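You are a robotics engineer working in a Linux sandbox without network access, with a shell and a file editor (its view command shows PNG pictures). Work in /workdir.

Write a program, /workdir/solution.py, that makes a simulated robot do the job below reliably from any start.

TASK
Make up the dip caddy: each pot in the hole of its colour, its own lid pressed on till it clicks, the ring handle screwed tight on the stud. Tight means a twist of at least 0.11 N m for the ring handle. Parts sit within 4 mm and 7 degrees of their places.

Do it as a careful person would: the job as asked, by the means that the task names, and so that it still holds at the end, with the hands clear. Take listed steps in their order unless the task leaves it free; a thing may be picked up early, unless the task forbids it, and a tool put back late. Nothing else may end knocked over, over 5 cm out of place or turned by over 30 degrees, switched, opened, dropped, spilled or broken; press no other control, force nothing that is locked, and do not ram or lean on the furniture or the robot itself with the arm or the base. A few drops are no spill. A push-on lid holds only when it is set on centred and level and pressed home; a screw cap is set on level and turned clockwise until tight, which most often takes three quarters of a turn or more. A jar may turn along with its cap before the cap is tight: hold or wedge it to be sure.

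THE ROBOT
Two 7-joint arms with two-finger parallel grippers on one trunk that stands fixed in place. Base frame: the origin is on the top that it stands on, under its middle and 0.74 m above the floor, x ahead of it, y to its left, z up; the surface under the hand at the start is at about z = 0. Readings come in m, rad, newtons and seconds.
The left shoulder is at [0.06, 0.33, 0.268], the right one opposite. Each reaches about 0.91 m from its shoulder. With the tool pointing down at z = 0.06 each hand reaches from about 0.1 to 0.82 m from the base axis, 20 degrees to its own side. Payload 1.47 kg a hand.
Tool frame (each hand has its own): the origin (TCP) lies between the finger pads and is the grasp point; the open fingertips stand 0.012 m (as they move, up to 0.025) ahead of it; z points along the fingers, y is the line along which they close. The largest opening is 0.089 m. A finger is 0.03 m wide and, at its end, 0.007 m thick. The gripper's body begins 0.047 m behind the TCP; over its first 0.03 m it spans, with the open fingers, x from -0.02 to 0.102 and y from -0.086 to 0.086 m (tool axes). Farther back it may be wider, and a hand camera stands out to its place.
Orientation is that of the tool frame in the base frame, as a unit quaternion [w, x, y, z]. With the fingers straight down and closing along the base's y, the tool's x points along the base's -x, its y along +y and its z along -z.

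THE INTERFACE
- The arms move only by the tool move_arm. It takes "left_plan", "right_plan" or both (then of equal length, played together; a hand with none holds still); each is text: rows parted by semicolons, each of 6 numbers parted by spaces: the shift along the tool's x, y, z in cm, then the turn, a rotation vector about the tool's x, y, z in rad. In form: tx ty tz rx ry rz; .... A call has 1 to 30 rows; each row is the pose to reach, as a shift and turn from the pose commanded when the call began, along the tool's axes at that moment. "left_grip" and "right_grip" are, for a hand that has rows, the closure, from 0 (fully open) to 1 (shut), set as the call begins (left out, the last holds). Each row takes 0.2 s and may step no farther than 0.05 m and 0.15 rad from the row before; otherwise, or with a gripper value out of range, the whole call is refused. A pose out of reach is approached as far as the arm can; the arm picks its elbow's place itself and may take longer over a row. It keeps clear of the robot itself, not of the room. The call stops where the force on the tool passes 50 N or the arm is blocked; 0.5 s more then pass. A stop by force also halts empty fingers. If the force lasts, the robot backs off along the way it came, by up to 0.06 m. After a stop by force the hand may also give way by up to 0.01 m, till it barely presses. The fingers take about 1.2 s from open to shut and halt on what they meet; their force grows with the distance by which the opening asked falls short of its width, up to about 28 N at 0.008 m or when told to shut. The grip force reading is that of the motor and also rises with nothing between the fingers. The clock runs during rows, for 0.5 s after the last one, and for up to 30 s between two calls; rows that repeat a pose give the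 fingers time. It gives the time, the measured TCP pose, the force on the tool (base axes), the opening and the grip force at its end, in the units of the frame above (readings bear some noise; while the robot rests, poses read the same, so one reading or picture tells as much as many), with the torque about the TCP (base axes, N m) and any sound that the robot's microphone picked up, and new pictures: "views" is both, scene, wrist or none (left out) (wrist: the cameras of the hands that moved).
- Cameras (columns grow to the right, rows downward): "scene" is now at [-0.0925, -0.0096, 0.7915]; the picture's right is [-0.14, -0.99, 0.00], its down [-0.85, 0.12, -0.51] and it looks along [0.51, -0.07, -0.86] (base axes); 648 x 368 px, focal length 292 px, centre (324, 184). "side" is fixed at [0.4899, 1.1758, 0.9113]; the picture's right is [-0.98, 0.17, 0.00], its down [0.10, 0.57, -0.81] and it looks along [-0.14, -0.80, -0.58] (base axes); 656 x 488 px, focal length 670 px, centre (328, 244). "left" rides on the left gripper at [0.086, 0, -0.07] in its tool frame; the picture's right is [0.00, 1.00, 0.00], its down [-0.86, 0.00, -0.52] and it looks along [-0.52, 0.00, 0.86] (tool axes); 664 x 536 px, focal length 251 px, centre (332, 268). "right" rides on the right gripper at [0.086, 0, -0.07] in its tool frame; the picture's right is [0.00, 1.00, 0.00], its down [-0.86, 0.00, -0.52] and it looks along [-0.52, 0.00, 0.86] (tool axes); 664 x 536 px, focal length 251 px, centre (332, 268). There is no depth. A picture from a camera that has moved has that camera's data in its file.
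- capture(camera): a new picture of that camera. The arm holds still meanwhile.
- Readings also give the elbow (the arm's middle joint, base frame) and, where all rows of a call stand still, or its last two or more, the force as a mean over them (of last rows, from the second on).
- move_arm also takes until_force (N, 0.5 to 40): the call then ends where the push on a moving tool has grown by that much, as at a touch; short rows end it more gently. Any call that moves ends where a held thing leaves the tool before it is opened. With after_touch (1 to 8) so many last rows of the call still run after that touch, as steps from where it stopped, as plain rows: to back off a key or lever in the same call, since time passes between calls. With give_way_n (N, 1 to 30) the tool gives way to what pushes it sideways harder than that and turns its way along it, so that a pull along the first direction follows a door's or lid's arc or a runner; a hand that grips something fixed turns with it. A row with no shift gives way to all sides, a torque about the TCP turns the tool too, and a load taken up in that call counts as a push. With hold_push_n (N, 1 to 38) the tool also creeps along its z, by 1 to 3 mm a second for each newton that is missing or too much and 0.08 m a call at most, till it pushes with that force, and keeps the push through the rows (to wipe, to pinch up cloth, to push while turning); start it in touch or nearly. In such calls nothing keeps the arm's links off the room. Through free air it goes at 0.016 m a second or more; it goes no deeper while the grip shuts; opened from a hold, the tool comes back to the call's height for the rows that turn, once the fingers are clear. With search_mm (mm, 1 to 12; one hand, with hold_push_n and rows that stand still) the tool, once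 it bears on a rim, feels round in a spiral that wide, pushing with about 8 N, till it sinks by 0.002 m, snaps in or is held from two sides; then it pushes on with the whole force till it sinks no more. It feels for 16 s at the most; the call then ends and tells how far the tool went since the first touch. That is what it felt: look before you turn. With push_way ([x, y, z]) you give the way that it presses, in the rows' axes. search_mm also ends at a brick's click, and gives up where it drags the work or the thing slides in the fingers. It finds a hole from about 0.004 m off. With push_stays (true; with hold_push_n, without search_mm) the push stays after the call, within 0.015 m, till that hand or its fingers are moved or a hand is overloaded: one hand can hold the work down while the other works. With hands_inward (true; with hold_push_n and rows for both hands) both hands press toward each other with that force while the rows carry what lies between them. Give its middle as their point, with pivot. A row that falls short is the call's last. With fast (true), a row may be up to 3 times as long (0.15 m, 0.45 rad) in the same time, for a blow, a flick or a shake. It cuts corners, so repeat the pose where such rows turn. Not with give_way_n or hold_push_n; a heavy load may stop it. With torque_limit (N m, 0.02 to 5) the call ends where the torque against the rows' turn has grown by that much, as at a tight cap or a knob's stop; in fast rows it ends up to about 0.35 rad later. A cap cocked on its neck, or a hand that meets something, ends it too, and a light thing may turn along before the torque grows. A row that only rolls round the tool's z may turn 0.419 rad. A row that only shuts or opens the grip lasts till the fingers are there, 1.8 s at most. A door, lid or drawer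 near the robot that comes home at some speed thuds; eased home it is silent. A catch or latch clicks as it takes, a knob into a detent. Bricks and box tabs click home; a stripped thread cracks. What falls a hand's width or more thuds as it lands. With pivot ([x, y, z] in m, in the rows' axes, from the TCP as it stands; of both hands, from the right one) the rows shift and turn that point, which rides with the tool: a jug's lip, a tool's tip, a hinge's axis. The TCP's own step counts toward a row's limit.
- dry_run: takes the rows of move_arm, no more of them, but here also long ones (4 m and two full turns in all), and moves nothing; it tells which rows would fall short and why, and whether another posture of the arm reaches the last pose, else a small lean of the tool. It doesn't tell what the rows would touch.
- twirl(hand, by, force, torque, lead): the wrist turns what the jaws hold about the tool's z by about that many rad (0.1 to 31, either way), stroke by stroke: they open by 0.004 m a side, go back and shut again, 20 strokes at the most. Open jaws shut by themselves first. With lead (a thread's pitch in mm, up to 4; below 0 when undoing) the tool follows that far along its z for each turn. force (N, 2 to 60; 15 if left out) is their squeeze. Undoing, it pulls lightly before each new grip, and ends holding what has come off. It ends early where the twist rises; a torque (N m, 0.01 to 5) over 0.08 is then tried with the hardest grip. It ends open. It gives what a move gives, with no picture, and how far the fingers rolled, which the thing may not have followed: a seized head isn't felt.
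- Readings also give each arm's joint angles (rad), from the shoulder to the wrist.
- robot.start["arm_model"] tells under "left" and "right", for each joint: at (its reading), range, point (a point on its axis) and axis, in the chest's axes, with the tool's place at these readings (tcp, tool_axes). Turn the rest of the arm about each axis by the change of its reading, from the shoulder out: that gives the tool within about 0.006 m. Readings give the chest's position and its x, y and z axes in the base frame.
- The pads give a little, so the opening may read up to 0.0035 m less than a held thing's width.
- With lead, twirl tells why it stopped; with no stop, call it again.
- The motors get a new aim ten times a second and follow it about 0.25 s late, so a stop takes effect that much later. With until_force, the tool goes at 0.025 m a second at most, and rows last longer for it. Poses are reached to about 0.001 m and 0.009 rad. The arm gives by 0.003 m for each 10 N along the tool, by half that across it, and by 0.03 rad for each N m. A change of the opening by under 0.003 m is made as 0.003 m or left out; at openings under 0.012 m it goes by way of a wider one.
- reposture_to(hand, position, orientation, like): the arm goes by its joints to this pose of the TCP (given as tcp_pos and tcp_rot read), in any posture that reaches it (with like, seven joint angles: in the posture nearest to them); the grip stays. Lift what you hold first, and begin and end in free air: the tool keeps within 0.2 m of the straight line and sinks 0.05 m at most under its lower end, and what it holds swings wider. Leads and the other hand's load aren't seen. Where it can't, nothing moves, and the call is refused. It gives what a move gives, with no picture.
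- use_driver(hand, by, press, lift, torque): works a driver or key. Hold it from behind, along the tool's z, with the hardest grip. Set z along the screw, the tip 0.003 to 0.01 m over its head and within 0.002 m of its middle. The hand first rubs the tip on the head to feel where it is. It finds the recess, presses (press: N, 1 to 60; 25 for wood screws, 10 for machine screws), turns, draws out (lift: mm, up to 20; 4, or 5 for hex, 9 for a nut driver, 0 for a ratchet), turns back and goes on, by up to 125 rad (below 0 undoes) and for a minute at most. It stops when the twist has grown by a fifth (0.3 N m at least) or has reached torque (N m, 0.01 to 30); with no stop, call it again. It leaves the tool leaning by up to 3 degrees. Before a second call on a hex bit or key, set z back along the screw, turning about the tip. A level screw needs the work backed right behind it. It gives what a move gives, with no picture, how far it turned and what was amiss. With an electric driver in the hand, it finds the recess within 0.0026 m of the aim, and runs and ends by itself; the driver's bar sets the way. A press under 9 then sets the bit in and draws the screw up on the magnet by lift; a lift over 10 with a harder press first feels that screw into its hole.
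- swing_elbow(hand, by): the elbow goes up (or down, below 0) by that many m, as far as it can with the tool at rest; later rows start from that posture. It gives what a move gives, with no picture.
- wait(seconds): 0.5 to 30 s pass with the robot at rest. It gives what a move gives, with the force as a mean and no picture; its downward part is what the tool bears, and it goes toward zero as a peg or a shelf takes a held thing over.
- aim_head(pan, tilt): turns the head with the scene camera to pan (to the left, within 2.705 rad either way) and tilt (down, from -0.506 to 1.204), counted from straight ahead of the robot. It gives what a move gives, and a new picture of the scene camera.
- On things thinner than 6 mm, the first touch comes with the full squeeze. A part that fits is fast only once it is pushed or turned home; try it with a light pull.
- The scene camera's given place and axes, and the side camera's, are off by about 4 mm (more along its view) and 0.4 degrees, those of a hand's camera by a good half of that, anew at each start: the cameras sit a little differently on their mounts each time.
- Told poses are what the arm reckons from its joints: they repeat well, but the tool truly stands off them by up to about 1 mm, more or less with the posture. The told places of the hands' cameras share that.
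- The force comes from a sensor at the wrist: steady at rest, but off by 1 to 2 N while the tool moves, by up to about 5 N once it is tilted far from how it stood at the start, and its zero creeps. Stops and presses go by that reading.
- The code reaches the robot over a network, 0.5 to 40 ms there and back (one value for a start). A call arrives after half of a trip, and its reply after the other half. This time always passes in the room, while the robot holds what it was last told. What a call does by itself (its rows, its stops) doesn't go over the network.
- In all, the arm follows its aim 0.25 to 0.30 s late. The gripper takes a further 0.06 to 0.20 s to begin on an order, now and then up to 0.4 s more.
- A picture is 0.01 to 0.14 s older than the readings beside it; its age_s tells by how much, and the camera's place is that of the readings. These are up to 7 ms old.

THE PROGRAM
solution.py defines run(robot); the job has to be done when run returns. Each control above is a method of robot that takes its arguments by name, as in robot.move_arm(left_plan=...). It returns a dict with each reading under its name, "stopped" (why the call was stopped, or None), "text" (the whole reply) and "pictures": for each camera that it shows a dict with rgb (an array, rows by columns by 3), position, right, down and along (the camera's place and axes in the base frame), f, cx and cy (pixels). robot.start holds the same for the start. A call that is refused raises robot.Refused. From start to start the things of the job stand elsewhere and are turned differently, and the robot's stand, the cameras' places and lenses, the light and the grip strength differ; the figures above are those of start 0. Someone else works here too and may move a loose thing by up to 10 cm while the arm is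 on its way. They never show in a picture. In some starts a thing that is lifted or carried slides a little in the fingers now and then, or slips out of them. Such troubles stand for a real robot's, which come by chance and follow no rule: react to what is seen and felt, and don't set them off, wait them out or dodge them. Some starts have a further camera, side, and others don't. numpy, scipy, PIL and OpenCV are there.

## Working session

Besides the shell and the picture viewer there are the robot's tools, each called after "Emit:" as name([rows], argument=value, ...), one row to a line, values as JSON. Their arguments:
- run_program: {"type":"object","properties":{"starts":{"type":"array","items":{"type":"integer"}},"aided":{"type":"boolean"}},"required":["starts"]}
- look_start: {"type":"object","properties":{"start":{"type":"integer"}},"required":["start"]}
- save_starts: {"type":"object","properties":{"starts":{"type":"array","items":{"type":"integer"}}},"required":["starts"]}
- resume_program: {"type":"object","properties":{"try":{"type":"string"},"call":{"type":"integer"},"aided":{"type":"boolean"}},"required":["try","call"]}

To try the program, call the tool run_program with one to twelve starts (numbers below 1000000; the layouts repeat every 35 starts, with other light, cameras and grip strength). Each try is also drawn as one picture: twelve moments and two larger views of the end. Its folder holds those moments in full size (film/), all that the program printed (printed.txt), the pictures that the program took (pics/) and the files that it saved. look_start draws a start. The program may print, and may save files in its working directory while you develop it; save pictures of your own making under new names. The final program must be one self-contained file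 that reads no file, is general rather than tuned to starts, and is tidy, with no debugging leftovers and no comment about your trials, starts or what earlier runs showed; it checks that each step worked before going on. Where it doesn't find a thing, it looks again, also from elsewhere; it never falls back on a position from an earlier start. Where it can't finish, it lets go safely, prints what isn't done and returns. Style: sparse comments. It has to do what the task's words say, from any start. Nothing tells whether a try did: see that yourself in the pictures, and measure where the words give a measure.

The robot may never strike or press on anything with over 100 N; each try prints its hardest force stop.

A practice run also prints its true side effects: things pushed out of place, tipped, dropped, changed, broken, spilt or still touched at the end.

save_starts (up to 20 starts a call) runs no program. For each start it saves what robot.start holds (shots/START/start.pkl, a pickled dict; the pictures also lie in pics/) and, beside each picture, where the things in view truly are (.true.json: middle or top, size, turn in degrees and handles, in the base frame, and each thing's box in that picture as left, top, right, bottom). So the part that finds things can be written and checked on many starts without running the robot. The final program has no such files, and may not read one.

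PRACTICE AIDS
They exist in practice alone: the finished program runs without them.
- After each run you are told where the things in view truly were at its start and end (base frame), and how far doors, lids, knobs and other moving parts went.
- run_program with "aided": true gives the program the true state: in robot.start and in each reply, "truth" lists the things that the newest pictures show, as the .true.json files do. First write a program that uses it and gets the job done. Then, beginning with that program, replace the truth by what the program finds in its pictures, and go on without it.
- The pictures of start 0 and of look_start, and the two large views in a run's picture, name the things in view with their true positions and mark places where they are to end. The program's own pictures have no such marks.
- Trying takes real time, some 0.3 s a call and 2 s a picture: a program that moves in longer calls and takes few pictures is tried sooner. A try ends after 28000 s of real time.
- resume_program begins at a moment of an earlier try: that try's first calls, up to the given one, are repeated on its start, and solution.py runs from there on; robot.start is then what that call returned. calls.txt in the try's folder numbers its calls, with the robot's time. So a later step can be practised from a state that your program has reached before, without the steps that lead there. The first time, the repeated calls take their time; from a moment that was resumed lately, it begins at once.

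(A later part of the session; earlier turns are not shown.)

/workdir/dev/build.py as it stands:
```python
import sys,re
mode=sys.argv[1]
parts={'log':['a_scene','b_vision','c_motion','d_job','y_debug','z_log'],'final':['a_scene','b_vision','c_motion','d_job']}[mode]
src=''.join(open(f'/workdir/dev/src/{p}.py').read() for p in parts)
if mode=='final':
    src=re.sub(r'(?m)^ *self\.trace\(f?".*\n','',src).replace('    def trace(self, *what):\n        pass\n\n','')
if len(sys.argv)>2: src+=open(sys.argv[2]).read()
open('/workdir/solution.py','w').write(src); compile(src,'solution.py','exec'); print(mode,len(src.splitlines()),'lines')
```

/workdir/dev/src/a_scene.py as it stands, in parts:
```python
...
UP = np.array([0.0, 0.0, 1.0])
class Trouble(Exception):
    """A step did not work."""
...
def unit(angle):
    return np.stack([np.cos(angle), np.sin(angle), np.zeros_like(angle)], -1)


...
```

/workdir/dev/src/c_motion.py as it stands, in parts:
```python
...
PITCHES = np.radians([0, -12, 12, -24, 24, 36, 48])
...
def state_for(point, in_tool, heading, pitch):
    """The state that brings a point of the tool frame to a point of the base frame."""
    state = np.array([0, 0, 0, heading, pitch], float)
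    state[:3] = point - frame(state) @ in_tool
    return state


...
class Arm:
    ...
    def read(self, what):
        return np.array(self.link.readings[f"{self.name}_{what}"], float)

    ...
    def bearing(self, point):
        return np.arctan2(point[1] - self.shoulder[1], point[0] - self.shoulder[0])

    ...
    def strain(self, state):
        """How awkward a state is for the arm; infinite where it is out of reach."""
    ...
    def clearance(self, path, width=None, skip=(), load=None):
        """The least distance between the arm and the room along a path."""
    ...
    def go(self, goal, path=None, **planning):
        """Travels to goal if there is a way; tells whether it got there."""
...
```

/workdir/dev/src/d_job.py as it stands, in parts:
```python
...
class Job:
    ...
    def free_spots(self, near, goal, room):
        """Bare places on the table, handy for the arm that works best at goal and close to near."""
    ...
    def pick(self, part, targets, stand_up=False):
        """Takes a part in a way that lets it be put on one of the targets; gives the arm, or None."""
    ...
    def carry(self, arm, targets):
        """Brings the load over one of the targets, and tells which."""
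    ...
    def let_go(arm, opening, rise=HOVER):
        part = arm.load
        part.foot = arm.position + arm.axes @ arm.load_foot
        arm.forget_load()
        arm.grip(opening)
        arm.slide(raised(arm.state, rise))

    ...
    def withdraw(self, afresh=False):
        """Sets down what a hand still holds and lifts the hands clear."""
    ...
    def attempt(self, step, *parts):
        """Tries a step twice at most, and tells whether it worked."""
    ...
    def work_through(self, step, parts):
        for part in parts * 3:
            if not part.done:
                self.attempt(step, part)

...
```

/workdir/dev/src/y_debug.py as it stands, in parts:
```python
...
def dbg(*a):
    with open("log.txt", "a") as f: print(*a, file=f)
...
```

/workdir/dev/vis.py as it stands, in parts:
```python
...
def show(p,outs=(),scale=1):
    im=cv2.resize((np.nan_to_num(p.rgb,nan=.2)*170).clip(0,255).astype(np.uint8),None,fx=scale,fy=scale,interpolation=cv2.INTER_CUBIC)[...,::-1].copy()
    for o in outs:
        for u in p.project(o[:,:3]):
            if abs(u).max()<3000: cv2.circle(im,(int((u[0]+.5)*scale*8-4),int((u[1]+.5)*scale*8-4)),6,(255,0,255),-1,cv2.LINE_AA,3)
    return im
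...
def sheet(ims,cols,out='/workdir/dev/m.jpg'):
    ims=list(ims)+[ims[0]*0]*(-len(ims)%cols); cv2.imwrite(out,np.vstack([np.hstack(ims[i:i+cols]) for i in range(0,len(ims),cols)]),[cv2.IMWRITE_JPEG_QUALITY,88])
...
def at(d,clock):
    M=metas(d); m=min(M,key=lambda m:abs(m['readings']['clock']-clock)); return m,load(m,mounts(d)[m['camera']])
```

```bash
cd /workdir; cat > /tmp/tip2.py <<'E'


def tip(job, pot, rng):
    spots = [(spot, None) for spot in job.free_spots(pot.foot, pot.foot + rng.uniform(-.15, .15, 3), 0.08)]
    global PITCHES
    keep = PITCHES; PITCHES = np.radians([-24, -34])
    try: arm = job.pick(pot, spots)
    finally: PITCHES = keep
    if arm is None: raise Trouble("no pick")
    spot = job.carry(arm, spots)
    for _ in range(40):
        heading = arm.bearing(spot) + rng.uniform(-2.8, 2.8)
        goal = state_for(spot + 0.022 * UP + 0.02 * unit(heading), arm.load_foot, heading, arm.load_pitch + 1.44)
        if np.isfinite(arm.strain(goal)) and arm.clearance(goal) > 0.008 and arm.go(goal):
            pot.lying, pot.yaw = True, heading + np.pi
            job.let_go(arm, 0.07, 0.08)
            return
Job.tip = tip
def run(robot):
    job = Job(robot); rng = np.random.default_rng(int(1e4 * abs(robot.start["left_tcp_pos"][0])))
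    job.attempt(job.get_bearings)
    for pot in job.scene.pots.values():
        try: job.withdraw(); job.tip(pot, rng)
        except Trouble as t: dbg("TROUBLE", t)
    job.withdraw(True)
    dbg("TIPPED", job.link.readings["clock"])
    for pot in job.scene.pots.values(): pot.upset, pot.foot = True, None
    job.work_through(job.seat_pot, list(job.scene.pots.values()))
    for arm in job.arms:
        job.attempt(arm.park)
    print([pot.done for pot in job.scene.pots.values()])
E
python3 dev/build.py log /tmp/tip2.py
```

```text
log 1938 lines
```

Emit:
run_program(starts=[105,110,116,121,127,132], aided=true)

```text
start 105: the program ran to its end; ended at 635 s after 373 calls; force stops 0; side effects: none; picture: runs/044_start105/film.png
truly, at the start (base frame, m): black dip caddy middle [0.29, -0.05, 0.019], turned -90.0 degrees; garlic dip pot middle [0.493, 0.364, 0.02], turned -133.0 degrees; hot dip pot middle [0.246, 0.131, 0.02], turned -5.0 degrees; herb dip pot middle [0.416, 0.229, 0.02], turned 37.0 degrees; almond dip pot middle [0.419, 0.155, 0.02], turned -90.0 degrees; gravy dip pot middle [0.322, 0.138, 0.02], turned -97.0 degrees; mustard dip pot middle [0.436, -0.002, 0.02], turned -149.0 degrees; white dip lid middle [0.417, -0.314, 0.005], turned 17.0 degrees; red dip lid middle [0.564, -0.33, 0.005], turned 120.0 degrees; green dip lid middle [0.241, -0.273, 0.005], turned 9.0 degrees; orange dip lid middle [0.21, -0.441, 0.005], turned 49.0 degrees; brown dip lid middle [0.452, -0.45, 0.005], turned 14.0 degrees; yellow dip lid middle [0.434, -0.137, 0.005], turned -4.0 degrees; ring handle middle [0.323, -0.28, 0.01], turned 3.0 degrees; leaflet middle [0.591, -0.021, 0.133], turned -93.0 degrees
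truly, at the end (base frame, m): black dip caddy middle [0.29, -0.05, 0.019], turned -90.0 degrees; garlic dip pot middle [0.334, 0.03, 0.026], turned -161.0 degrees; hot dip pot middle [0.335, -0.051, 0.026], turned -146.0 degrees; herb dip pot middle [0.333, -0.13, 0.026], turned 41.0 degrees; almond dip pot middle [0.246, 0.03, 0.026], turned -111.0 degrees; gravy dip pot middle [0.245, -0.05, 0.026], turned -116.0 degrees; mustard dip pot middle [0.245, -0.13, 0.026], turned -116.0 degrees; white dip lid middle [0.417, -0.314, 0.005], turned 17.0 degrees; red dip lid middle [0.564, -0.33, 0.005], turned 120.0 degrees; green dip lid middle [0.241, -0.273, 0.005], turned 9.0 degrees; orange dip lid middle [0.21, -0.441, 0.005], turned 49.0 degrees; brown dip lid middle [0.452, -0.45, 0.005], turned 14.0 degrees; yellow dip lid middle [0.434, -0.137, 0.005], turned -4.0 degrees; ring handle middle [0.323, -0.28, 0.01], turned 3.0 degrees
[np.True_, np.True_, np.True_, np.True_, np.True_, np.True_]

start 110: the program ran to its end; ended at 567 s after 330 calls; force stops 0; side effects: none; picture: runs/044_start110/film.png
truly, at the start (base frame, m): black dip caddy middle [0.236, 0.059, 0.019], turned -178.0 degrees; garlic dip pot middle [0.137, 0.219, 0.02], turned 42.0 degrees; hot dip pot middle [0.268, 0.229, 0.02], turned 66.0 degrees; herb dip pot middle [0.392, 0.381, 0.02], turned 52.0 degrees; almond dip pot middle [0.543, 0.296, 0.02], turned 146.0 degrees; gravy dip pot middle [0.408, 0.274, 0.02], turned -120.0 degrees; mustard dip pot middle [0.37, 0.198, 0.02], turned -95.0 degrees; white dip lid middle [0.416, -0.101, 0.005], turned 176.0 degrees; red dip lid middle [0.299, -0.232, 0.005], turned -117.0 degrees; green dip lid middle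 [0.221, -0.124, 0.005], turned 6.0 degrees; orange dip lid middle [0.556, -0.357, 0.005], turned -140.0 degrees; brown dip lid middle [0.325, -0.125, 0.005], turned -27.0 degrees; yellow dip lid middle [0.188, -0.271, 0.005], turned 152.0 degrees; ring handle middle [0.448, -0.268, 0.01], turned -128.0 degrees; leaflet middle [0.569, 0.004, 0.133], turned -90.0 degrees
truly, at the end (base frame, m): black dip caddy middle [0.236, 0.059, 0.019], turned -178.0 degrees; garlic dip pot middle [0.317, 0.018, 0.026], turned 22.0 degrees; hot dip pot middle [0.237, 0.015, 0.026], turned 66.0 degrees; herb dip pot middle [0.157, 0.013, 0.026], turned -6.0 degrees; almond dip pot middle [0.314, 0.106, 0.026], turned 61.0 degrees; gravy dip pot middle [0.234, 0.105, 0.026], turned 180.0 degrees; mustard dip pot middle [0.155, 0.101, 0.026], turned -96.0 degrees; white dip lid middle [0.416, -0.101, 0.005], turned 176.0 degrees; red dip lid middle [0.299, -0.232, 0.005], turned -117.0 degrees; green dip lid middle [0.221, -0.124, 0.005], turned 6.0 degrees; orange dip lid middle [0.556, -0.357, 0.005], turned -140.0 degrees; brown dip lid middle [0.325, -0.125, 0.005], turned -27.0 degrees; yellow dip lid middle [0.188, -0.271, 0.005], turned 152.0 degrees; ring handle middle [0.448, -0.268, 0.01], turned -128.0 degrees
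[np.True_, np.True_, np.True_, np.True_, np.True_, np.True_]

start 116: the program ran to its end; ended at 729 s after 428 calls; force stops 0; side effects: none; picture: runs/044_start116/film.png
truly, at the start (base frame, m): black dip caddy middle [0.29, -0.05, 0.019], turned -90.0 degrees; garlic dip pot middle [0.226, 0.131, 0.02], turned 177.0 degrees; hot dip pot middle [0.108, 0.183, 0.02], turned 23.0 degrees; herb dip pot middle [0.234, 0.25, 0.02], turned -82.0 degrees; almond dip pot middle [0.357, 0.148, 0.02], turned 9.0 degrees; gravy dip pot middle [0.2, 0.339, 0.02], turned -75.0 degrees; mustard dip pot middle [0.439, -0.102, 0.02], turned -146.0 degrees; white dip lid middle [0.324, -0.269, 0.005], turned 89.0 degrees; red dip lid middle [0.489, -0.394, 0.005], turned -71.0 degrees; green dip lid middle [0.125, 0.085, 0.005], turned -179.0 degrees; orange dip lid middle [0.191, -0.395, 0.005], turned -151.0 degrees; brown dip lid middle [0.445, -0.285, 0.005], turned 8.0 degrees; yellow dip lid middle [0.128, -0.191, 0.005], turned 169.0 degrees; ring handle middle [0.372, -0.498, 0.01], turned -87.0 degrees; leaflet middle [0.599, -0.066, 0.133], turned -91.0 degrees
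truly, at the end (base frame, m): black dip caddy middle [0.29, -0.05, 0.019], turned -90.0 degrees; garlic dip pot middle [0.334, 0.03, 0.026], turned 31.0 degrees; hot dip pot middle [0.335, -0.05, 0.026], turned 83.0 degrees; herb dip pot middle [0.334, -0.129, 0.026], turned -154.0 degrees; almond dip pot middle [0.246, 0.03, 0.026], turned -26.0 degrees; gravy dip pot middle [0.245, -0.05, 0.026], turned -119.0 degrees; mustard dip pot middle [0.247, -0.13, 0.026], turned 130.0 degrees; white dip lid middle [0.324, -0.269, 0.005], turned 89.0 degrees; red dip lid middle [0.489, -0.394, 0.005], turned -71.0 degrees; green dip lid middle [0.125, 0.085, 0.005], turned -179.0 degrees; orange dip lid middle [0.191, -0.395, 0.005], turned -151.0 degrees; brown dip lid middle [0.445, -0.285, 0.005], turned 8.0 degrees; yellow dip lid middle [0.128, -0.191, 0.005], turned 169.0 degrees; ring handle middle [0.372, -0.498, 0.01], turned -87.0 degrees
[np.True_, np.True_, np.True_, np.True_, np.True_, np.True_]

start 121: the program crashed; ended at 143 s after 81 calls; force stops 0; side effects: none; picture: runs/044_start121/film.png
truly, at the start (base frame, m): black dip caddy middle [0.238, -0.084, 0.019], turned -19.0 degrees; garlic dip pot middle [0.063, 0.094, 0.02], turned 78.0 degrees; hot dip pot middle [0.364, 0.337, 0.02], turned -72.0 degrees; herb dip pot middle [0.188, 0.262, 0.02], turned -133.0 degrees; almond dip pot middle [0.309, 0.148, 0.02], turned -41.0 degrees; gravy dip pot middle [0.452, 0.284, 0.02], turned -135.0 degrees; mustard dip pot middle [0.008, 0.222, 0.02], turned -67.0 degrees; white dip lid middle [0.223, -0.4, 0.005], turned 3.0 degrees; red dip lid middle [0.337, -0.361, 0.005], turned 87.0 degrees; green dip lid middle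 [0.233, -0.285, 0.005], turned -138.0 degrees; orange dip lid middle [0.538, -0.468, 0.005], turned -129.0 degrees; brown dip lid middle [-0.015, -0.236, 0.005], turned -109.0 degrees; yellow dip lid middle [0.373, -0.476, 0.005], turned 141.0 degrees; ring handle middle [0.491, -0.326, 0.01], turned 62.0 degrees; leaflet middle [0.543, -0.037, 0.133], turned -92.0 degrees
truly, at the end (base frame, m): black dip caddy middle [0.238, -0.084, 0.019], turned -19.0 degrees; garlic dip pot middle [0.259, 0.078, 0.022], turned 56.0 degrees; hot dip pot middle [0.364, 0.337, 0.02], turned -72.0 degrees; almond dip pot middle [0.309, 0.148, 0.02], turned -41.0 degrees; gravy dip pot middle [0.452, 0.284, 0.02], turned -135.0 degrees; mustard dip pot middle [0.008, 0.222, 0.02], turned -67.0 degrees; white dip lid middle [0.223, -0.4, 0.005], turned 3.0 degrees; red dip lid middle [0.337, -0.361, 0.005], turned 87.0 degrees; green dip lid middle [0.233, -0.285, 0.005], turned -138.0 degrees; orange dip lid middle [0.538, -0.468, 0.005], turned -129.0 degrees; brown dip lid middle [-0.015, -0.236, 0.005], turned -109.0 degrees; yellow dip lid middle [0.373, -0.476, 0.005], turned 141.0 degrees; ring handle middle [0.491, -0.326, 0.01], turned 62.0 degrees; leaflet middle [0.543, -0.037, 0.133], turned -92.0 degrees
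Traceback (most recent call last):
  File "solution.py", line 1932, in run
    job.withdraw(True)
    ~~~~~~~~~~~~^^^^^^
  File "solution.py", line 1735, in withdraw
    arm.slide(raised(arm.state, 0.1 - arm.position[2]))
    ~~~~~~~~~^^^^^^^^^^^^^^^^^^^^^^^^^^^^^^^^^^^^^^^^^^
  File "solution.py", line 1154, in slide
    self.travel(between(self.state, goal, 0.006, 0.03), retrace=False)
    ~~~~~~~~~~~^^^^^^^^^^^^^^^^^^^^^^^^^^^^^^^^^^^^^^^^^^^^^^^^^^^^^^^
  File "solution.py", line 1810, in _travel2
    try: _travel(self, path, retrace)
         ~~~~~~~^^^^^^^^^^^^^^^^^^^^^
  File "solution.py", line 1151, in travel
    raise Blocked(f"the {self.name} hand did not get there: {stopped or 'it fell short'}")
<run_path>.Blocked: the right hand did not get there: it fell short

start 127: the program ran to its end; ended at 628 s after 358 calls; force stops 0; side effects: none; picture: runs/044_start127/film.png
truly, at the start (base frame, m): black dip caddy middle [0.202, 0.114, 0.019], turned 7.0 degrees; garlic dip pot middle [0.53, 0.489, 0.02], turned -130.0 degrees; hot dip pot middle [0.187, 0.291, 0.02], turned 142.0 degrees; herb dip pot middle [0.238, 0.4, 0.02], turned -129.0 degrees; almond dip pot middle [0.349, 0.486, 0.02], turned -102.0 degrees; gravy dip pot middle [0.398, 0.203, 0.02], turned 6.0 degrees; mustard dip pot middle [0.078, 0.472, 0.02], turned -98.0 degrees; white dip lid middle [0.106, -0.072, 0.005], turned 70.0 degrees; red dip lid middle [0.463, -0.12, 0.005], turned -36.0 degrees; green dip lid middle [0.32, -0.189, 0.005], turned -38.0 degrees; orange dip lid middle [0.502, -0.249, 0.005], turned -12.0 degrees; brown dip lid middle [0.202, -0.084, 0.005], turned -110.0 degrees; yellow dip lid middle [0.138, -0.217, 0.005], turned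 23.0 degrees; ring handle middle [0.293, -0.062, 0.01], turned 157.0 degrees; leaflet middle [0.56, 0.155, 0.133], turned -93.0 degrees
truly, at the end (base frame, m): black dip caddy middle [0.202, 0.114, 0.019], turned 7.0 degrees; garlic dip pot middle [0.118, 0.147, 0.026], turned -51.0 degrees; hot dip pot middle [0.195, 0.159, 0.026], turned 170.0 degrees; herb dip pot middle [0.276, 0.167, 0.026], turned -160.0 degrees; almond dip pot middle [0.128, 0.061, 0.026], turned 162.0 degrees; gravy dip pot middle [0.207, 0.069, 0.026], turned -4.0 degrees; mustard dip pot middle [0.286, 0.08, 0.026], turned 109.0 degrees; white dip lid middle [0.106, -0.072, 0.005], turned 70.0 degrees; red dip lid middle [0.463, -0.12, 0.005], turned -36.0 degrees; green dip lid middle [0.32, -0.189, 0.005], turned -38.0 degrees; orange dip lid middle [0.502, -0.249, 0.005], turned -12.0 degrees; brown dip lid middle [0.202, -0.084, 0.005], turned -110.0 degrees; yellow dip lid middle [0.138, -0.217, 0.005], turned 23.0 degrees; ring handle middle [0.293, -0.062, 0.01], turned 157.0 degrees
[np.True_, np.True_, np.True_, np.True_, np.True_, np.True_]

start 132: the program ran to its end; ended at 633 s after 358 calls; force stops 0; side effects: none; picture: runs/044_start132/film.png
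truly, at the start (base frame, m): black dip caddy middle [0.268, 0.155, 0.019], turned 176.0 degrees; garlic dip pot middle [0.313, 0.424, 0.02], turned -58.0 degrees; hot dip pot middle [0.222, 0.579, 0.02], turned -71.0 degrees; herb dip pot middle [0.114, 0.494, 0.02], turned 49.0 degrees; almond dip pot middle [0.351, 0.527, 0.02], turned -36.0 degrees; gravy dip pot middle [0.349, 0.329, 0.02], turned 59.0 degrees; mustard dip pot middle [0.399, 0.417, 0.02], turned 84.0 degrees; white dip lid middle [0.541, -0.113, 0.005], turned 176.0 degrees; red dip lid middle [0.551, -0.248, 0.005], turned 117.0 degrees; green dip lid middle [0.252, -0.075, 0.005], turned 114.0 degrees; orange dip lid middle [0.357, -0.223, 0.005], turned -46.0 degrees; brown dip lid middle [0.195, -0.198, 0.005], turned 175.0 degrees; yellow dip lid middle [0.258, -0.333, 0.005], turned 19.0 degrees; ring handle middle [0.403, -0.107, 0.01], turned 128.0 degrees; leaflet middle [0.586, 0.165, 0.133], turned -90.0 degrees
truly, at the end (base frame, m): black dip caddy middle [0.268, 0.155, 0.019], turned 176.0 degrees; garlic dip pot middle [0.345, 0.105, 0.026], turned -178.0 degrees; hot dip pot middle [0.265, 0.11, 0.026], turned -45.0 degrees; herb dip pot middle [0.185, 0.116, 0.026], turned -49.0 degrees; almond dip pot middle [0.352, 0.193, 0.026], turned 144.0 degrees; gravy dip pot middle [0.273, 0.199, 0.026], turned 17.0 degrees; mustard dip pot middle [0.192, 0.204, 0.026], turned 32.0 degrees; white dip lid middle [0.541, -0.113, 0.005], turned 176.0 degrees; red dip lid middle [0.551, -0.248, 0.005], turned 117.0 degrees; green dip lid middle [0.252, -0.075, 0.005], turned 114.0 degrees; orange dip lid middle [0.357, -0.223, 0.005], turned -46.0 degrees; brown dip lid middle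 [0.195, -0.198, 0.005], turned 175.0 degrees; yellow dip lid middle [0.258, -0.333, 0.005], turned 19.0 degrees; ring handle middle [0.403, -0.107, 0.01], turned 128.0 degrees
[np.True_, np.True_, np.True_, np.True_, np.True_, np.True_]
```

```bash
cd /workdir; grep -v "^      " runs/044_start121/log.txt | cut -c1-200 | tail -22; tail -16 runs/044_start121/moves.txt | cut -c1-190; for s in 105 110 116 127 132; do echo == $s; sed -n '/TIPPED/,$p' runs/044_start$s/log.txt | grep "TROUBLE\|BLOCKED\|!!\|LOST\|took" | cut -c1-110 | awk '{printf "%s | ", $0} END {print ""}' | sed 's/ dry [0-9]* real [0-9]*//g; s/took the //g'; done
```

```text
STOCK 85 pics 15 caddy [ 0.2366 -0.0839  1.2365] leaflet [ 0.545 -0.038 -0.039] missing ['the orange lid']
   find the white pot True [0.0643 0.0935 0.    ] moved [ 3.7 -4.5  0. ] err [ 1.3 -0.5  0. ] tilt 0
129 took the white pot right r 0.43 twist -60 pitch -24 w 0.0476 dry 21 real 162
   BLOCKED 138 the right hand did not get there: it fell short goal r 0.45 b 67 z 0.11 tw -95 p 58
TROUBLE the right hand did not get there: it fell short
   BLOCKED 139 the right hand did not get there: it fell short goal r 0.45 b 67 z 0.10 tw -95 p 58
TROUBLE the right hand did not get there: it fell short
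   BLOCKED 140 the right hand did not get there: it fell short goal r 0.45 b 67 z 0.10 tw -95 p 58
TROUBLE the right hand did not get there: it fell short
   BLOCKED 141 the right hand did not get there: it fell short goal r 0.45 b 67 z 0.10 tw -95 p 58
TROUBLE the right hand did not get there: it fell short
   BLOCKED 142 the right hand did not get there: it fell short goal r 0.45 b 67 z 0.10 tw -95 p 58
TROUBLE the right hand did not get there: it fell short
   BLOCKED 142 the right hand did not get there: it fell short goal r 0.45 b 67 z 0.10 tw -95 p 58
TROUBLE the right hand did not get there: it fell short
   BLOCKED 143 the right hand did not get there: it fell short goal r 0.45 b 67 z 0.10 tw -95 p 58
111.9 right rows 1 tcp [0.1487, -0.8421, 0.2692] q [-0.279, 0.445, -1.353, 1.726, 0.452, 1.339, -0.319] elbow [0.177, -0.417, 0.528] F [-0.2, 0.1, -0.1] w 0.0628 
118.1 right rows 27 tcp [0.3171, -0.0246, 0.3102] q [2.014, 0.993, -1.981, 1.765, 0.895, 2.117, -0.026] elbow [0.003, -0.0978, 0.4459] F [-0.7, 0.4, 0.1] w 0.0628 
121.2 right rows 13 tcp [0.0607, 0.0995, 0.1095] q [2.58, 0.747, -1.372, 2.049, 0.962, 1.501, 0.25] elbow [-0.0879, -0.176, 0.4759] F [-0.3, 0.1, 0.0] w 0.0628 
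126.7 right rows 20 tcp [0.0632, 0.0929, 0.0485] q [2.431, 0.679, -1.119, 2.114, 0.948, 1.283, 0.237] elbow [-0.062, -0.163, 0.4819] F [-0.5, 0.0, -0.2] w 0.0628 
127.9 right rows 1 tcp [0.0633, 0.0929, 0.0487] q [2.431, 0.679, -1.121, 2.115, 0.948, 1.283, 0.237] elbow [-0.062, -0.163, 0.4819] F [-0.5, -0.1, 0.3] w 0.0476 
129.1 right rows 3 tcp [0.0634, 0.0935, 0.1094] q [2.517, 0.548, -1.236, 2.089, 0.805, 1.353, 0.333] elbow [-0.0472, -0.1921, 0.5091] F [-0.7, 0.3, -0.9] w 0.0476 
131.4 right rows 8 tcp [0.2591, 0.0751, 0.0973] q [1.95, 0.744, -1.136, 1.852, 0.764, 1.494, -0.014] elbow [0.0251, -0.113, 0.469] F [-0.3, 0.3, -0.8] w 0.0476 
136.2 right rows 16 tcp [0.2338, 0.0896, 0.0272] q [1.984, 0.731, -0.466, 1.948, -0.635, 1.15, 2.478] elbow [-0.011, -0.1091, 0.4549] F [-0.9, -0.3, -1.0] w 0.0476 
137.4 right rows 1 tcp [0.2343, 0.0893, 0.0274] q [1.984, 0.731, -0.468, 1.95, -0.635, 1.148, 2.478] elbow [-0.011, -0.1091, 0.4549] F [-0.3, 0.4, -0.5] w 0.0699 
138.4 right rows 2 tcp [0.2343, 0.0886, 0.0815] q [2.011, 0.592, -0.492, 1.984, -0.665, 1.229, 2.435] elbow [-0.0037, -0.137, 0.4849] F [-0.5, 0.1, -0.6] w 0.0699 
139.2 right rows 1 tcp [0.2343, 0.0887, 0.0811] q [2.011, 0.593, -0.492, 1.983, -0.663, 1.23, 2.435] elbow [-0.0039, -0.1358, 0.485] F [-0.7, -0.1, -0.3] w 0.0699 
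140.0 right rows 1 tcp [0.2343, 0.0886, 0.0811] q [2.011, 0.593, -0.492, 1.983, -0.663, 1.23, 2.435] elbow [-0.0039, -0.1358, 0.485] F [-0.3, -0.1, -0.3] w 0.0699 
140.8 right rows 1 tcp [0.2343, 0.0887, 0.0812] q [2.011, 0.593, -0.492, 1.983, -0.663, 1.23, 2.435] elbow [-0.0039, -0.1358, 0.485] F [-0.7, 0.0, -0.4] w 0.0699 
141.6 right rows 1 tcp [0.2343, 0.0887, 0.0811] q [2.011, 0.593, -0.492, 1.983, -0.663, 1.23, 2.435] elbow [-0.0039, -0.1358, 0.485] F [-0.7, 0.0, -0.5] w 0.0699 
142.3 right rows 1 tcp [0.2343, 0.0887, 0.0811] q [2.011, 0.593, -0.492, 1.983, -0.663, 1.23, 2.435] elbow [-0.0039, -0.1358, 0.485] F [-0.5, -0.3, -0.7] w 0.0699 
143.1 right rows 1 tcp [0.2343, 0.0887, 0.0811] q [2.011, 0.593, -0.492, 1.983, -0.663, 1.23, 2.435] elbow [-0.0039, -0.1358, 0.485] F [-0.5, 0.1, -0.7] w 0.0699 
== 105
318 white pot left r 0.36 twist -77 pitch 48 w 0.0467 | 339 white pot left r 0.36 twist 6 pitch 0 w 0.0471 | 364 red pot left r 0.27 twist -124 pitch 24 w 0.0467 | TROUBLE 382 s: the red pot is not below the hand | TROUBLE 439 s: the red pot is not where it was | 450 red pot left r 0.34 twist 22 pitch -35 w 0.0467 | 471 red pot left r 0.30 twist 7 pitch 0 w 0.0467 | 498 green pot left r 0.44 twist -89 pitch 48 w 0.0467 | 520 green pot left r 0.40 twist 6 pitch 0 w 0.0467 | 546 orange pot left r 0.31 twist -0 pitch 0 w 0.0467 | 569 brown pot left r 0.38 twist -5 pitch 0 w 0.0476 | 594 yellow pot left r 0.26 twist 60 pitch 48 w 0.0467 | 614 yellow pot left r 0.29 twist 4 pitch 0 w 0.0476 | 
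== 110
316 white pot left r 0.13 twist 0 pitch -24 w 0.0476 | 341 red pot left r 0.59 twist 17 pitch 48 w 0.0468 | 362 red pot left r 0.28 twist 4 pitch 0 w 0.0476 | 387 green pot left r 0.42 twist -35 pitch 48 w 0.0472 | 408 green pot left r 0.42 twist -1 pitch 0 w 0.0476 | 436 orange pot left r 0.36 twist -115 pitch 48 w 0.0472 | 459 orange pot left r 0.29 twist 29 pitch 0 w 0.0476 | 483 brown pot left r 0.27 twist -74 pitch 48 w 0.0472 | 503 brown pot left r 0.28 twist -13 pitch 0 w 0.0476 | 529 yellow pot left r 0.33 twist 61 pitch 48 w 0.0472 | 549 yellow pot left r 0.31 twist 2 pitch 0 w 0.0476 | 
== 116
325 white pot left r 0.32 twist 18 pitch -35 w 0.0469 | 347 white pot left r 0.36 twist -3 pitch 0 w 0.0473 |    !! 370.9 move_arm None stopped in row 3 (left hand): the held thing left the tool; the commanded pose is no |    LOST the red pot [0.23  0.148 0.091] 0.0444 | TROUBLE 371 s: the red pot slipped out of the fingers | 441 red pot right r 0.51 twist 7 pitch 0 w 0.0469 | 475 green pot left r 0.28 twist -84 pitch 0 w 0.0473 | 497 green pot left r 0.27 twist 69 pitch 48 w 0.0475 | 518 green pot left r 0.29 twist -3 pitch 0 w 0.0473 | 544 orange pot left r 0.37 twist -117 pitch 48 w 0.0469 | 565 orange pot left r 0.34 twist 6 pitch 0 w 0.0473 | 588 brown pot left r 0.26 twist -80 pitch 48 w 0.0469 | 608 brown pot left r 0.29 twist 4 pitch 0 w 0.0475 |    !! 631.9 move_arm None stopped in row 3 (left hand): the held thing left the tool; the commanded pose is no |    LOST the yellow pot [ 0.373 -0.343  0.092] 0.0444 | TROUBLE 632 s: the yellow pot slipped out of the fingers | 712 yellow pot right r 0.32 twist -3 pitch 0 w 0.0469 | 
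== 127
307 white pot left r 0.46 twist 30 pitch -35 w 0.0468 | 327 white pot left r 0.40 twist 3 pitch 0 w 0.0476 | 367 red pot right r 0.37 twist 32 pitch 48 w 0.0468 | 388 red pot right r 0.40 twist -46 pitch 0 w 0.0468 | TROUBLE 397 s: the red pot does not go into its place | 432 red pot right r 0.46 twist -0 pitch 0 w 0.0473 | 466 green pot left r 0.28 twist -107 pitch 48 w 0.0468 | 486 green pot left r 0.27 twist 2 pitch 0 w 0.0473 | 510 orange pot left r 0.34 twist 2 pitch 0 w 0.0476 | 541 brown pot left r 0.29 twist 111 pitch 48 w 0.0468 | 562 brown pot left r 0.28 twist 3 pitch 0 w 0.0468 | 586 yellow pot left r 0.25 twist -56 pitch 48 w 0.0468 | 605 yellow pot left r 0.27 twist 2 pitch 0 w 0.0476 | 
== 132
337 white pot right r 0.46 twist 11 pitch -35 w 0.0467 | 359 white pot right r 0.43 twist -0 pitch 0 w 0.0472 | 392 red pot left r 0.30 twist -61 pitch -35 w 0.0467 | 414 red pot left r 0.27 twist -2 pitch 0 w 0.0472 | 443 green pot left r 0.25 twist 48 pitch 48 w 0.0467 | 463 green pot left r 0.28 twist 6 pitch 0 w 0.0464 | 493 orange pot left r 0.46 twist 54 pitch -35 w 0.0464 | 523 orange pot left r 0.41 twist -6 pitch 0 w 0.0467 | 550 brown pot left r 0.25 twist 51 pitch 48 w 0.0467 | 570 brown pot left r 0.27 twist 2 pitch 0 w 0.0472 | 595 yellow pot left r 0.33 twist -116 pitch 48 w 0.0472 | 617 yellow pot left r 0.30 twist -1 pitch -12 w 0.0472 | 
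```

```bash
cd /workdir; awk '/367 took/,/432 took/' runs/044_start127/log.txt | grep -v "^      " | cut -c1-170; echo; awk '/339 took/,/471 took/' runs/044_start105/log.txt | grep -v "^      " | cut -c1-170; echo; cat runs/044_*/log.txt | grep "find.*tilt 8" | sed 's/.*err//' | tr '\n' ' '; awk '$1>=385 && $1<=402' runs/044_start127/moves.txt | cut -c1-190
```

```text
367 took the red pot right r 0.37 twist 32 pitch 48 w 0.0468 dry 62 real 429
   load the red pot moved [-1.   0.9  1.7] err [-1.3  1.3  0.3] tilt 4
   find the red pot True [ 0.3469 -0.0506 -0.    ] moved [ 7.4 -5.2 -0. ] err [ 3.9 -1.6 -4. ] tilt 13
388 took the red pot right r 0.40 twist -46 pitch 0 w 0.0468 dry 65 real 453
   load the red pot moved [0. 0. 0.] err [ 3.5  1.7 -3.2] tilt 13
   caddy [ 0.4 -0.2 -1.1] err [-0.4 -0.1]
   395 pot down 0.0131 F [ 0.2  0.  -0.5] M [0.   0.03 0.01]
   load the red pot moved [0. 0. 0.] err [ 4.   1.9 -4.5] tilt 15
TROUBLE 397 s: the red pot does not go into its place
   load the red pot moved [0. 0. 0.] err [ 4.2  0.4 -4.4] tilt 14
   REFUSED reposture_to was refused: it found no way there; nothing moved {'hand': 'left', 'position': [0.1475, 0.8417, 0.2714], 'like': [-1.4, 0.14, 0.0, 1.74, 0.0, 1.26
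   find the red pot True [ 0.3768 -0.0073 -0.    ] moved [-4.2 -1.5 -0. ] err [-0.2  0.7 -0. ] tilt 0
432 took the red pot right r 0.46 twist -0 pitch 0 w 0.0473 dry 70 real 498

339 took the white pot left r 0.36 twist 6 pitch 0 w 0.0471 dry 58 real 416
   load the white pot moved [-0.7  0.6  0.5] err [ 0.2 -0.4 -0.3] tilt 0
   caddy [ 0.1 -0.  -1. ] err [ 0.2 -0.8]
   348 pot down -0.0004 F [-0.2 -0.2  0.5] M [ 0.04 -0.03  0.  ]
   caddy [ 0.2  0.1 -0.6] err [ 0.3 -0.6]
   find the white pot True [0.3349 0.0292 0.006 ] moved [ 0.3 -0.3  0. ] err [ 0.9 -0.8  0. ] tilt 0
   find the red pot True [0.3525 0.3426 0.0193] moved [-1.4 -1.1  0. ] err [-0.3 -1.3 -0.2] tilt 82
364 took the red pot left r 0.27 twist -124 pitch 24 w 0.0467 dry 61 real 443
   load the red pot moved [-3.7 -0.5  2.6] err [-29.9 -25.7  -3.6] tilt 83
   find the red pot False   
TROUBLE 382 s: the red pot is not below the hand
STOCK 414 pics 9 caddy [ 0.2903 -0.0506 -0.0022] leaflet [ 0.594 -0.022 -0.055] missing []
   find the red pot True [0.3554 0.3649 0.0193] moved [10.7  1.5  0. ] err [11.2  5.5 -0.2] tilt 83
TROUBLE 439 s: the red pot is not where it was
   find the red pot True [0.3526 0.3648 0.0193] moved [-2.8 -0.1  0. ] err [ 8.7  5.  -0.2] tilt 83
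450 took the red pot left r 0.34 twist 22 pitch -35 w 0.0467 dry 78 real 549
   load the red pot moved [-7.1 -0.4  8.3] err [ 0.9  1.6 -0.2] tilt 0
   find the red pot True [ 0.3597  0.3677 -0.    ] moved [ 0.5 -2.3 -0. ] err [ 1.7 -0.3 -0. ] tilt 0
471 took the red pot left r 0.30 twist 7 pitch 0 w 0.0467 dry 81 real 571

 [ 0.5  0.  -0.2] tilt 82  [-0.3 -1.3 -0.2] tilt 82  [11.2  5.5 -0.2] tilt 83  [ 8.7  5.  -0.2] tilt 83  [-0.2  0.6 -0.2] tilt 83  [ 0.2 -0.6 -0.2] tilt 82  [ 1.3  1.8 -0.2] tilt 83  [ 1.2 -3.  -0.2] tilt 82  [ 0.4 -0.4 -0.2] tilt 83  [ 0.7  0.4 -0.2] tilt 82  [ 0.3 -0.8 -0.2] tilt 82  [-0.4  0.1 -0.2] tilt 82  [-1.8 -0.1 -0.2] tilt 83  [-0.6  0.5 -0.2] tilt 82  [ 0.  -0.2 -0.2] tilt 82  [ 0.4 -0.8 -0.2] tilt 83  [-2.   0.3 -0.2] tilt 83  [ 1.4  0.5 -0.2] tilt 82  [-0.2 -0.3 -0.2] tilt 83  [-0.9 -0.8 -0.2] tilt 82  [-0.2  0.6 -0.2] tilt 82  [-0.1 -1.2 -0.2] tilt 82  [ 0.1 -0.1 -0.2] tilt 83  [-0.3  0.3 -0.2] tilt 82  [ 6.3  1.9 -0.2] tilt 83  [-0.1 -1.5 -0.2] tilt 82  [-0.2 -0.8 -0.2] tilt 82  [-0.2 -2.4 -0.2] tilt 82  [ 0.8  1.6 -0.2] tilt 82 385.9 right rows 21 tcp [0.347, -0.0495, 0.0446] q [-0.204, 0.23, 0.944, 2.485, -0.358, 0.55, 1.028] elbow [0.1628, -0.3079, 0.5459] F [0.0, 0.1, -0.1] w 0.0613 
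387.0 right rows 1 tcp [0.3472, -0.0494, 0.0447] q [-0.204, 0.229, 0.942, 2.487, -0.358, 0.546, 1.03] elbow [0.1628, -0.3079, 0.5459] F [0.4, -0.3, -0.1] w 0.0468 
388.2 right rows 3 tcp [0.3462, -0.0507, 0.1046] q [-0.328, -0.07, 1.103, 2.47, 0.099, 0.705, 0.7] elbow [0.0779, -0.2872, 0.5621] F [0.3, -0.1, -0.7] w 0.0468 
391.0 right rows 11 tcp [0.1954, 0.1598, 0.1005] q [0.34, 0.55, 1.056, 2.025, -0.611, 0.925, 0.672] elbow [0.21, -0.2291, 0.504] F [0.1, -0.2, -0.4] w 0.0468 
394.8 right rows 25 tcp [0.1949, 0.1601, 0.0638] q [0.396, 0.609, 0.974, 2.046, -0.681, 0.845, 0.714] elbow [0.22, -0.216, 0.491] F [0.2, 0.0, -0.5] w 0.0468 stopped in row 15 (right hand): 
395.5 right rows 1 tcp [0.1949, 0.16, 0.0682] q [0.396, 0.602, 0.979, 2.039, -0.672, 0.862, 0.71] elbow [0.2179, -0.216, 0.4931] F [-0.1, 0.3, -0.4] w 0.0468 
396.7 right rows 2 tcp [0.1953, 0.1591, 0.1] q [0.339, 0.538, 1.049, 2.035, -0.595, 0.908, 0.66] elbow [0.208, -0.23, 0.506] F [0.1, -0.1, -0.9] w 0.0468 
399.9 right rows 12 tcp [0.3795, -0.0043, 0.0953] q [-0.264, 0.323, 1.079, 2.257, -0.414, 0.77, 0.391] elbow [0.1839, -0.316, 0.5379] F [0.0, 0.1, -0.7] w 0.0468 
```

```bash
cd /workdir; grep "STOCK\|ring handle" runs/044_start127/log.txt | cut -c1-170; grep -h "^STOCK" runs/044_*/log.txt runs/03[6]*/log.txt | sed 's/.*missing//' | sort | uniq -c; cat > /tmp/v2.py <<'E'
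exec(open('/workdir/dev/vis.py').read())
m,p=at('runs/044_start127',381); print(m['readings']['clock'],m['tag']); a=show(p)
m,p=at('runs/044_start105',439); print(m['readings']['clock'],m['tag']); b=show(p)
sheet([a,b],2)
E
python3 /tmp/v2.py
```

```text
STOCK 89 pics 15 caddy [ 0.2012  0.1141 -1.451 ] leaflet [ 0.574  0.156 -0.028] missing []
      the ring handle [ 0.2675 -0.1214  0.0158] err [-1.1 -1.9  0. ] tilt 97
STOCK 270 pics 9 caddy [ 0.2012  0.1141 -1.451 ] leaflet [ 0.574  0.156 -0.028] missing []
      the ring handle [ 0.2663 -0.1204  0.0158] err [-2.2 -0.9  0. ] tilt 97
      2  ['the orange lid']
     26  []
379.1 grab
439.4 grab
```

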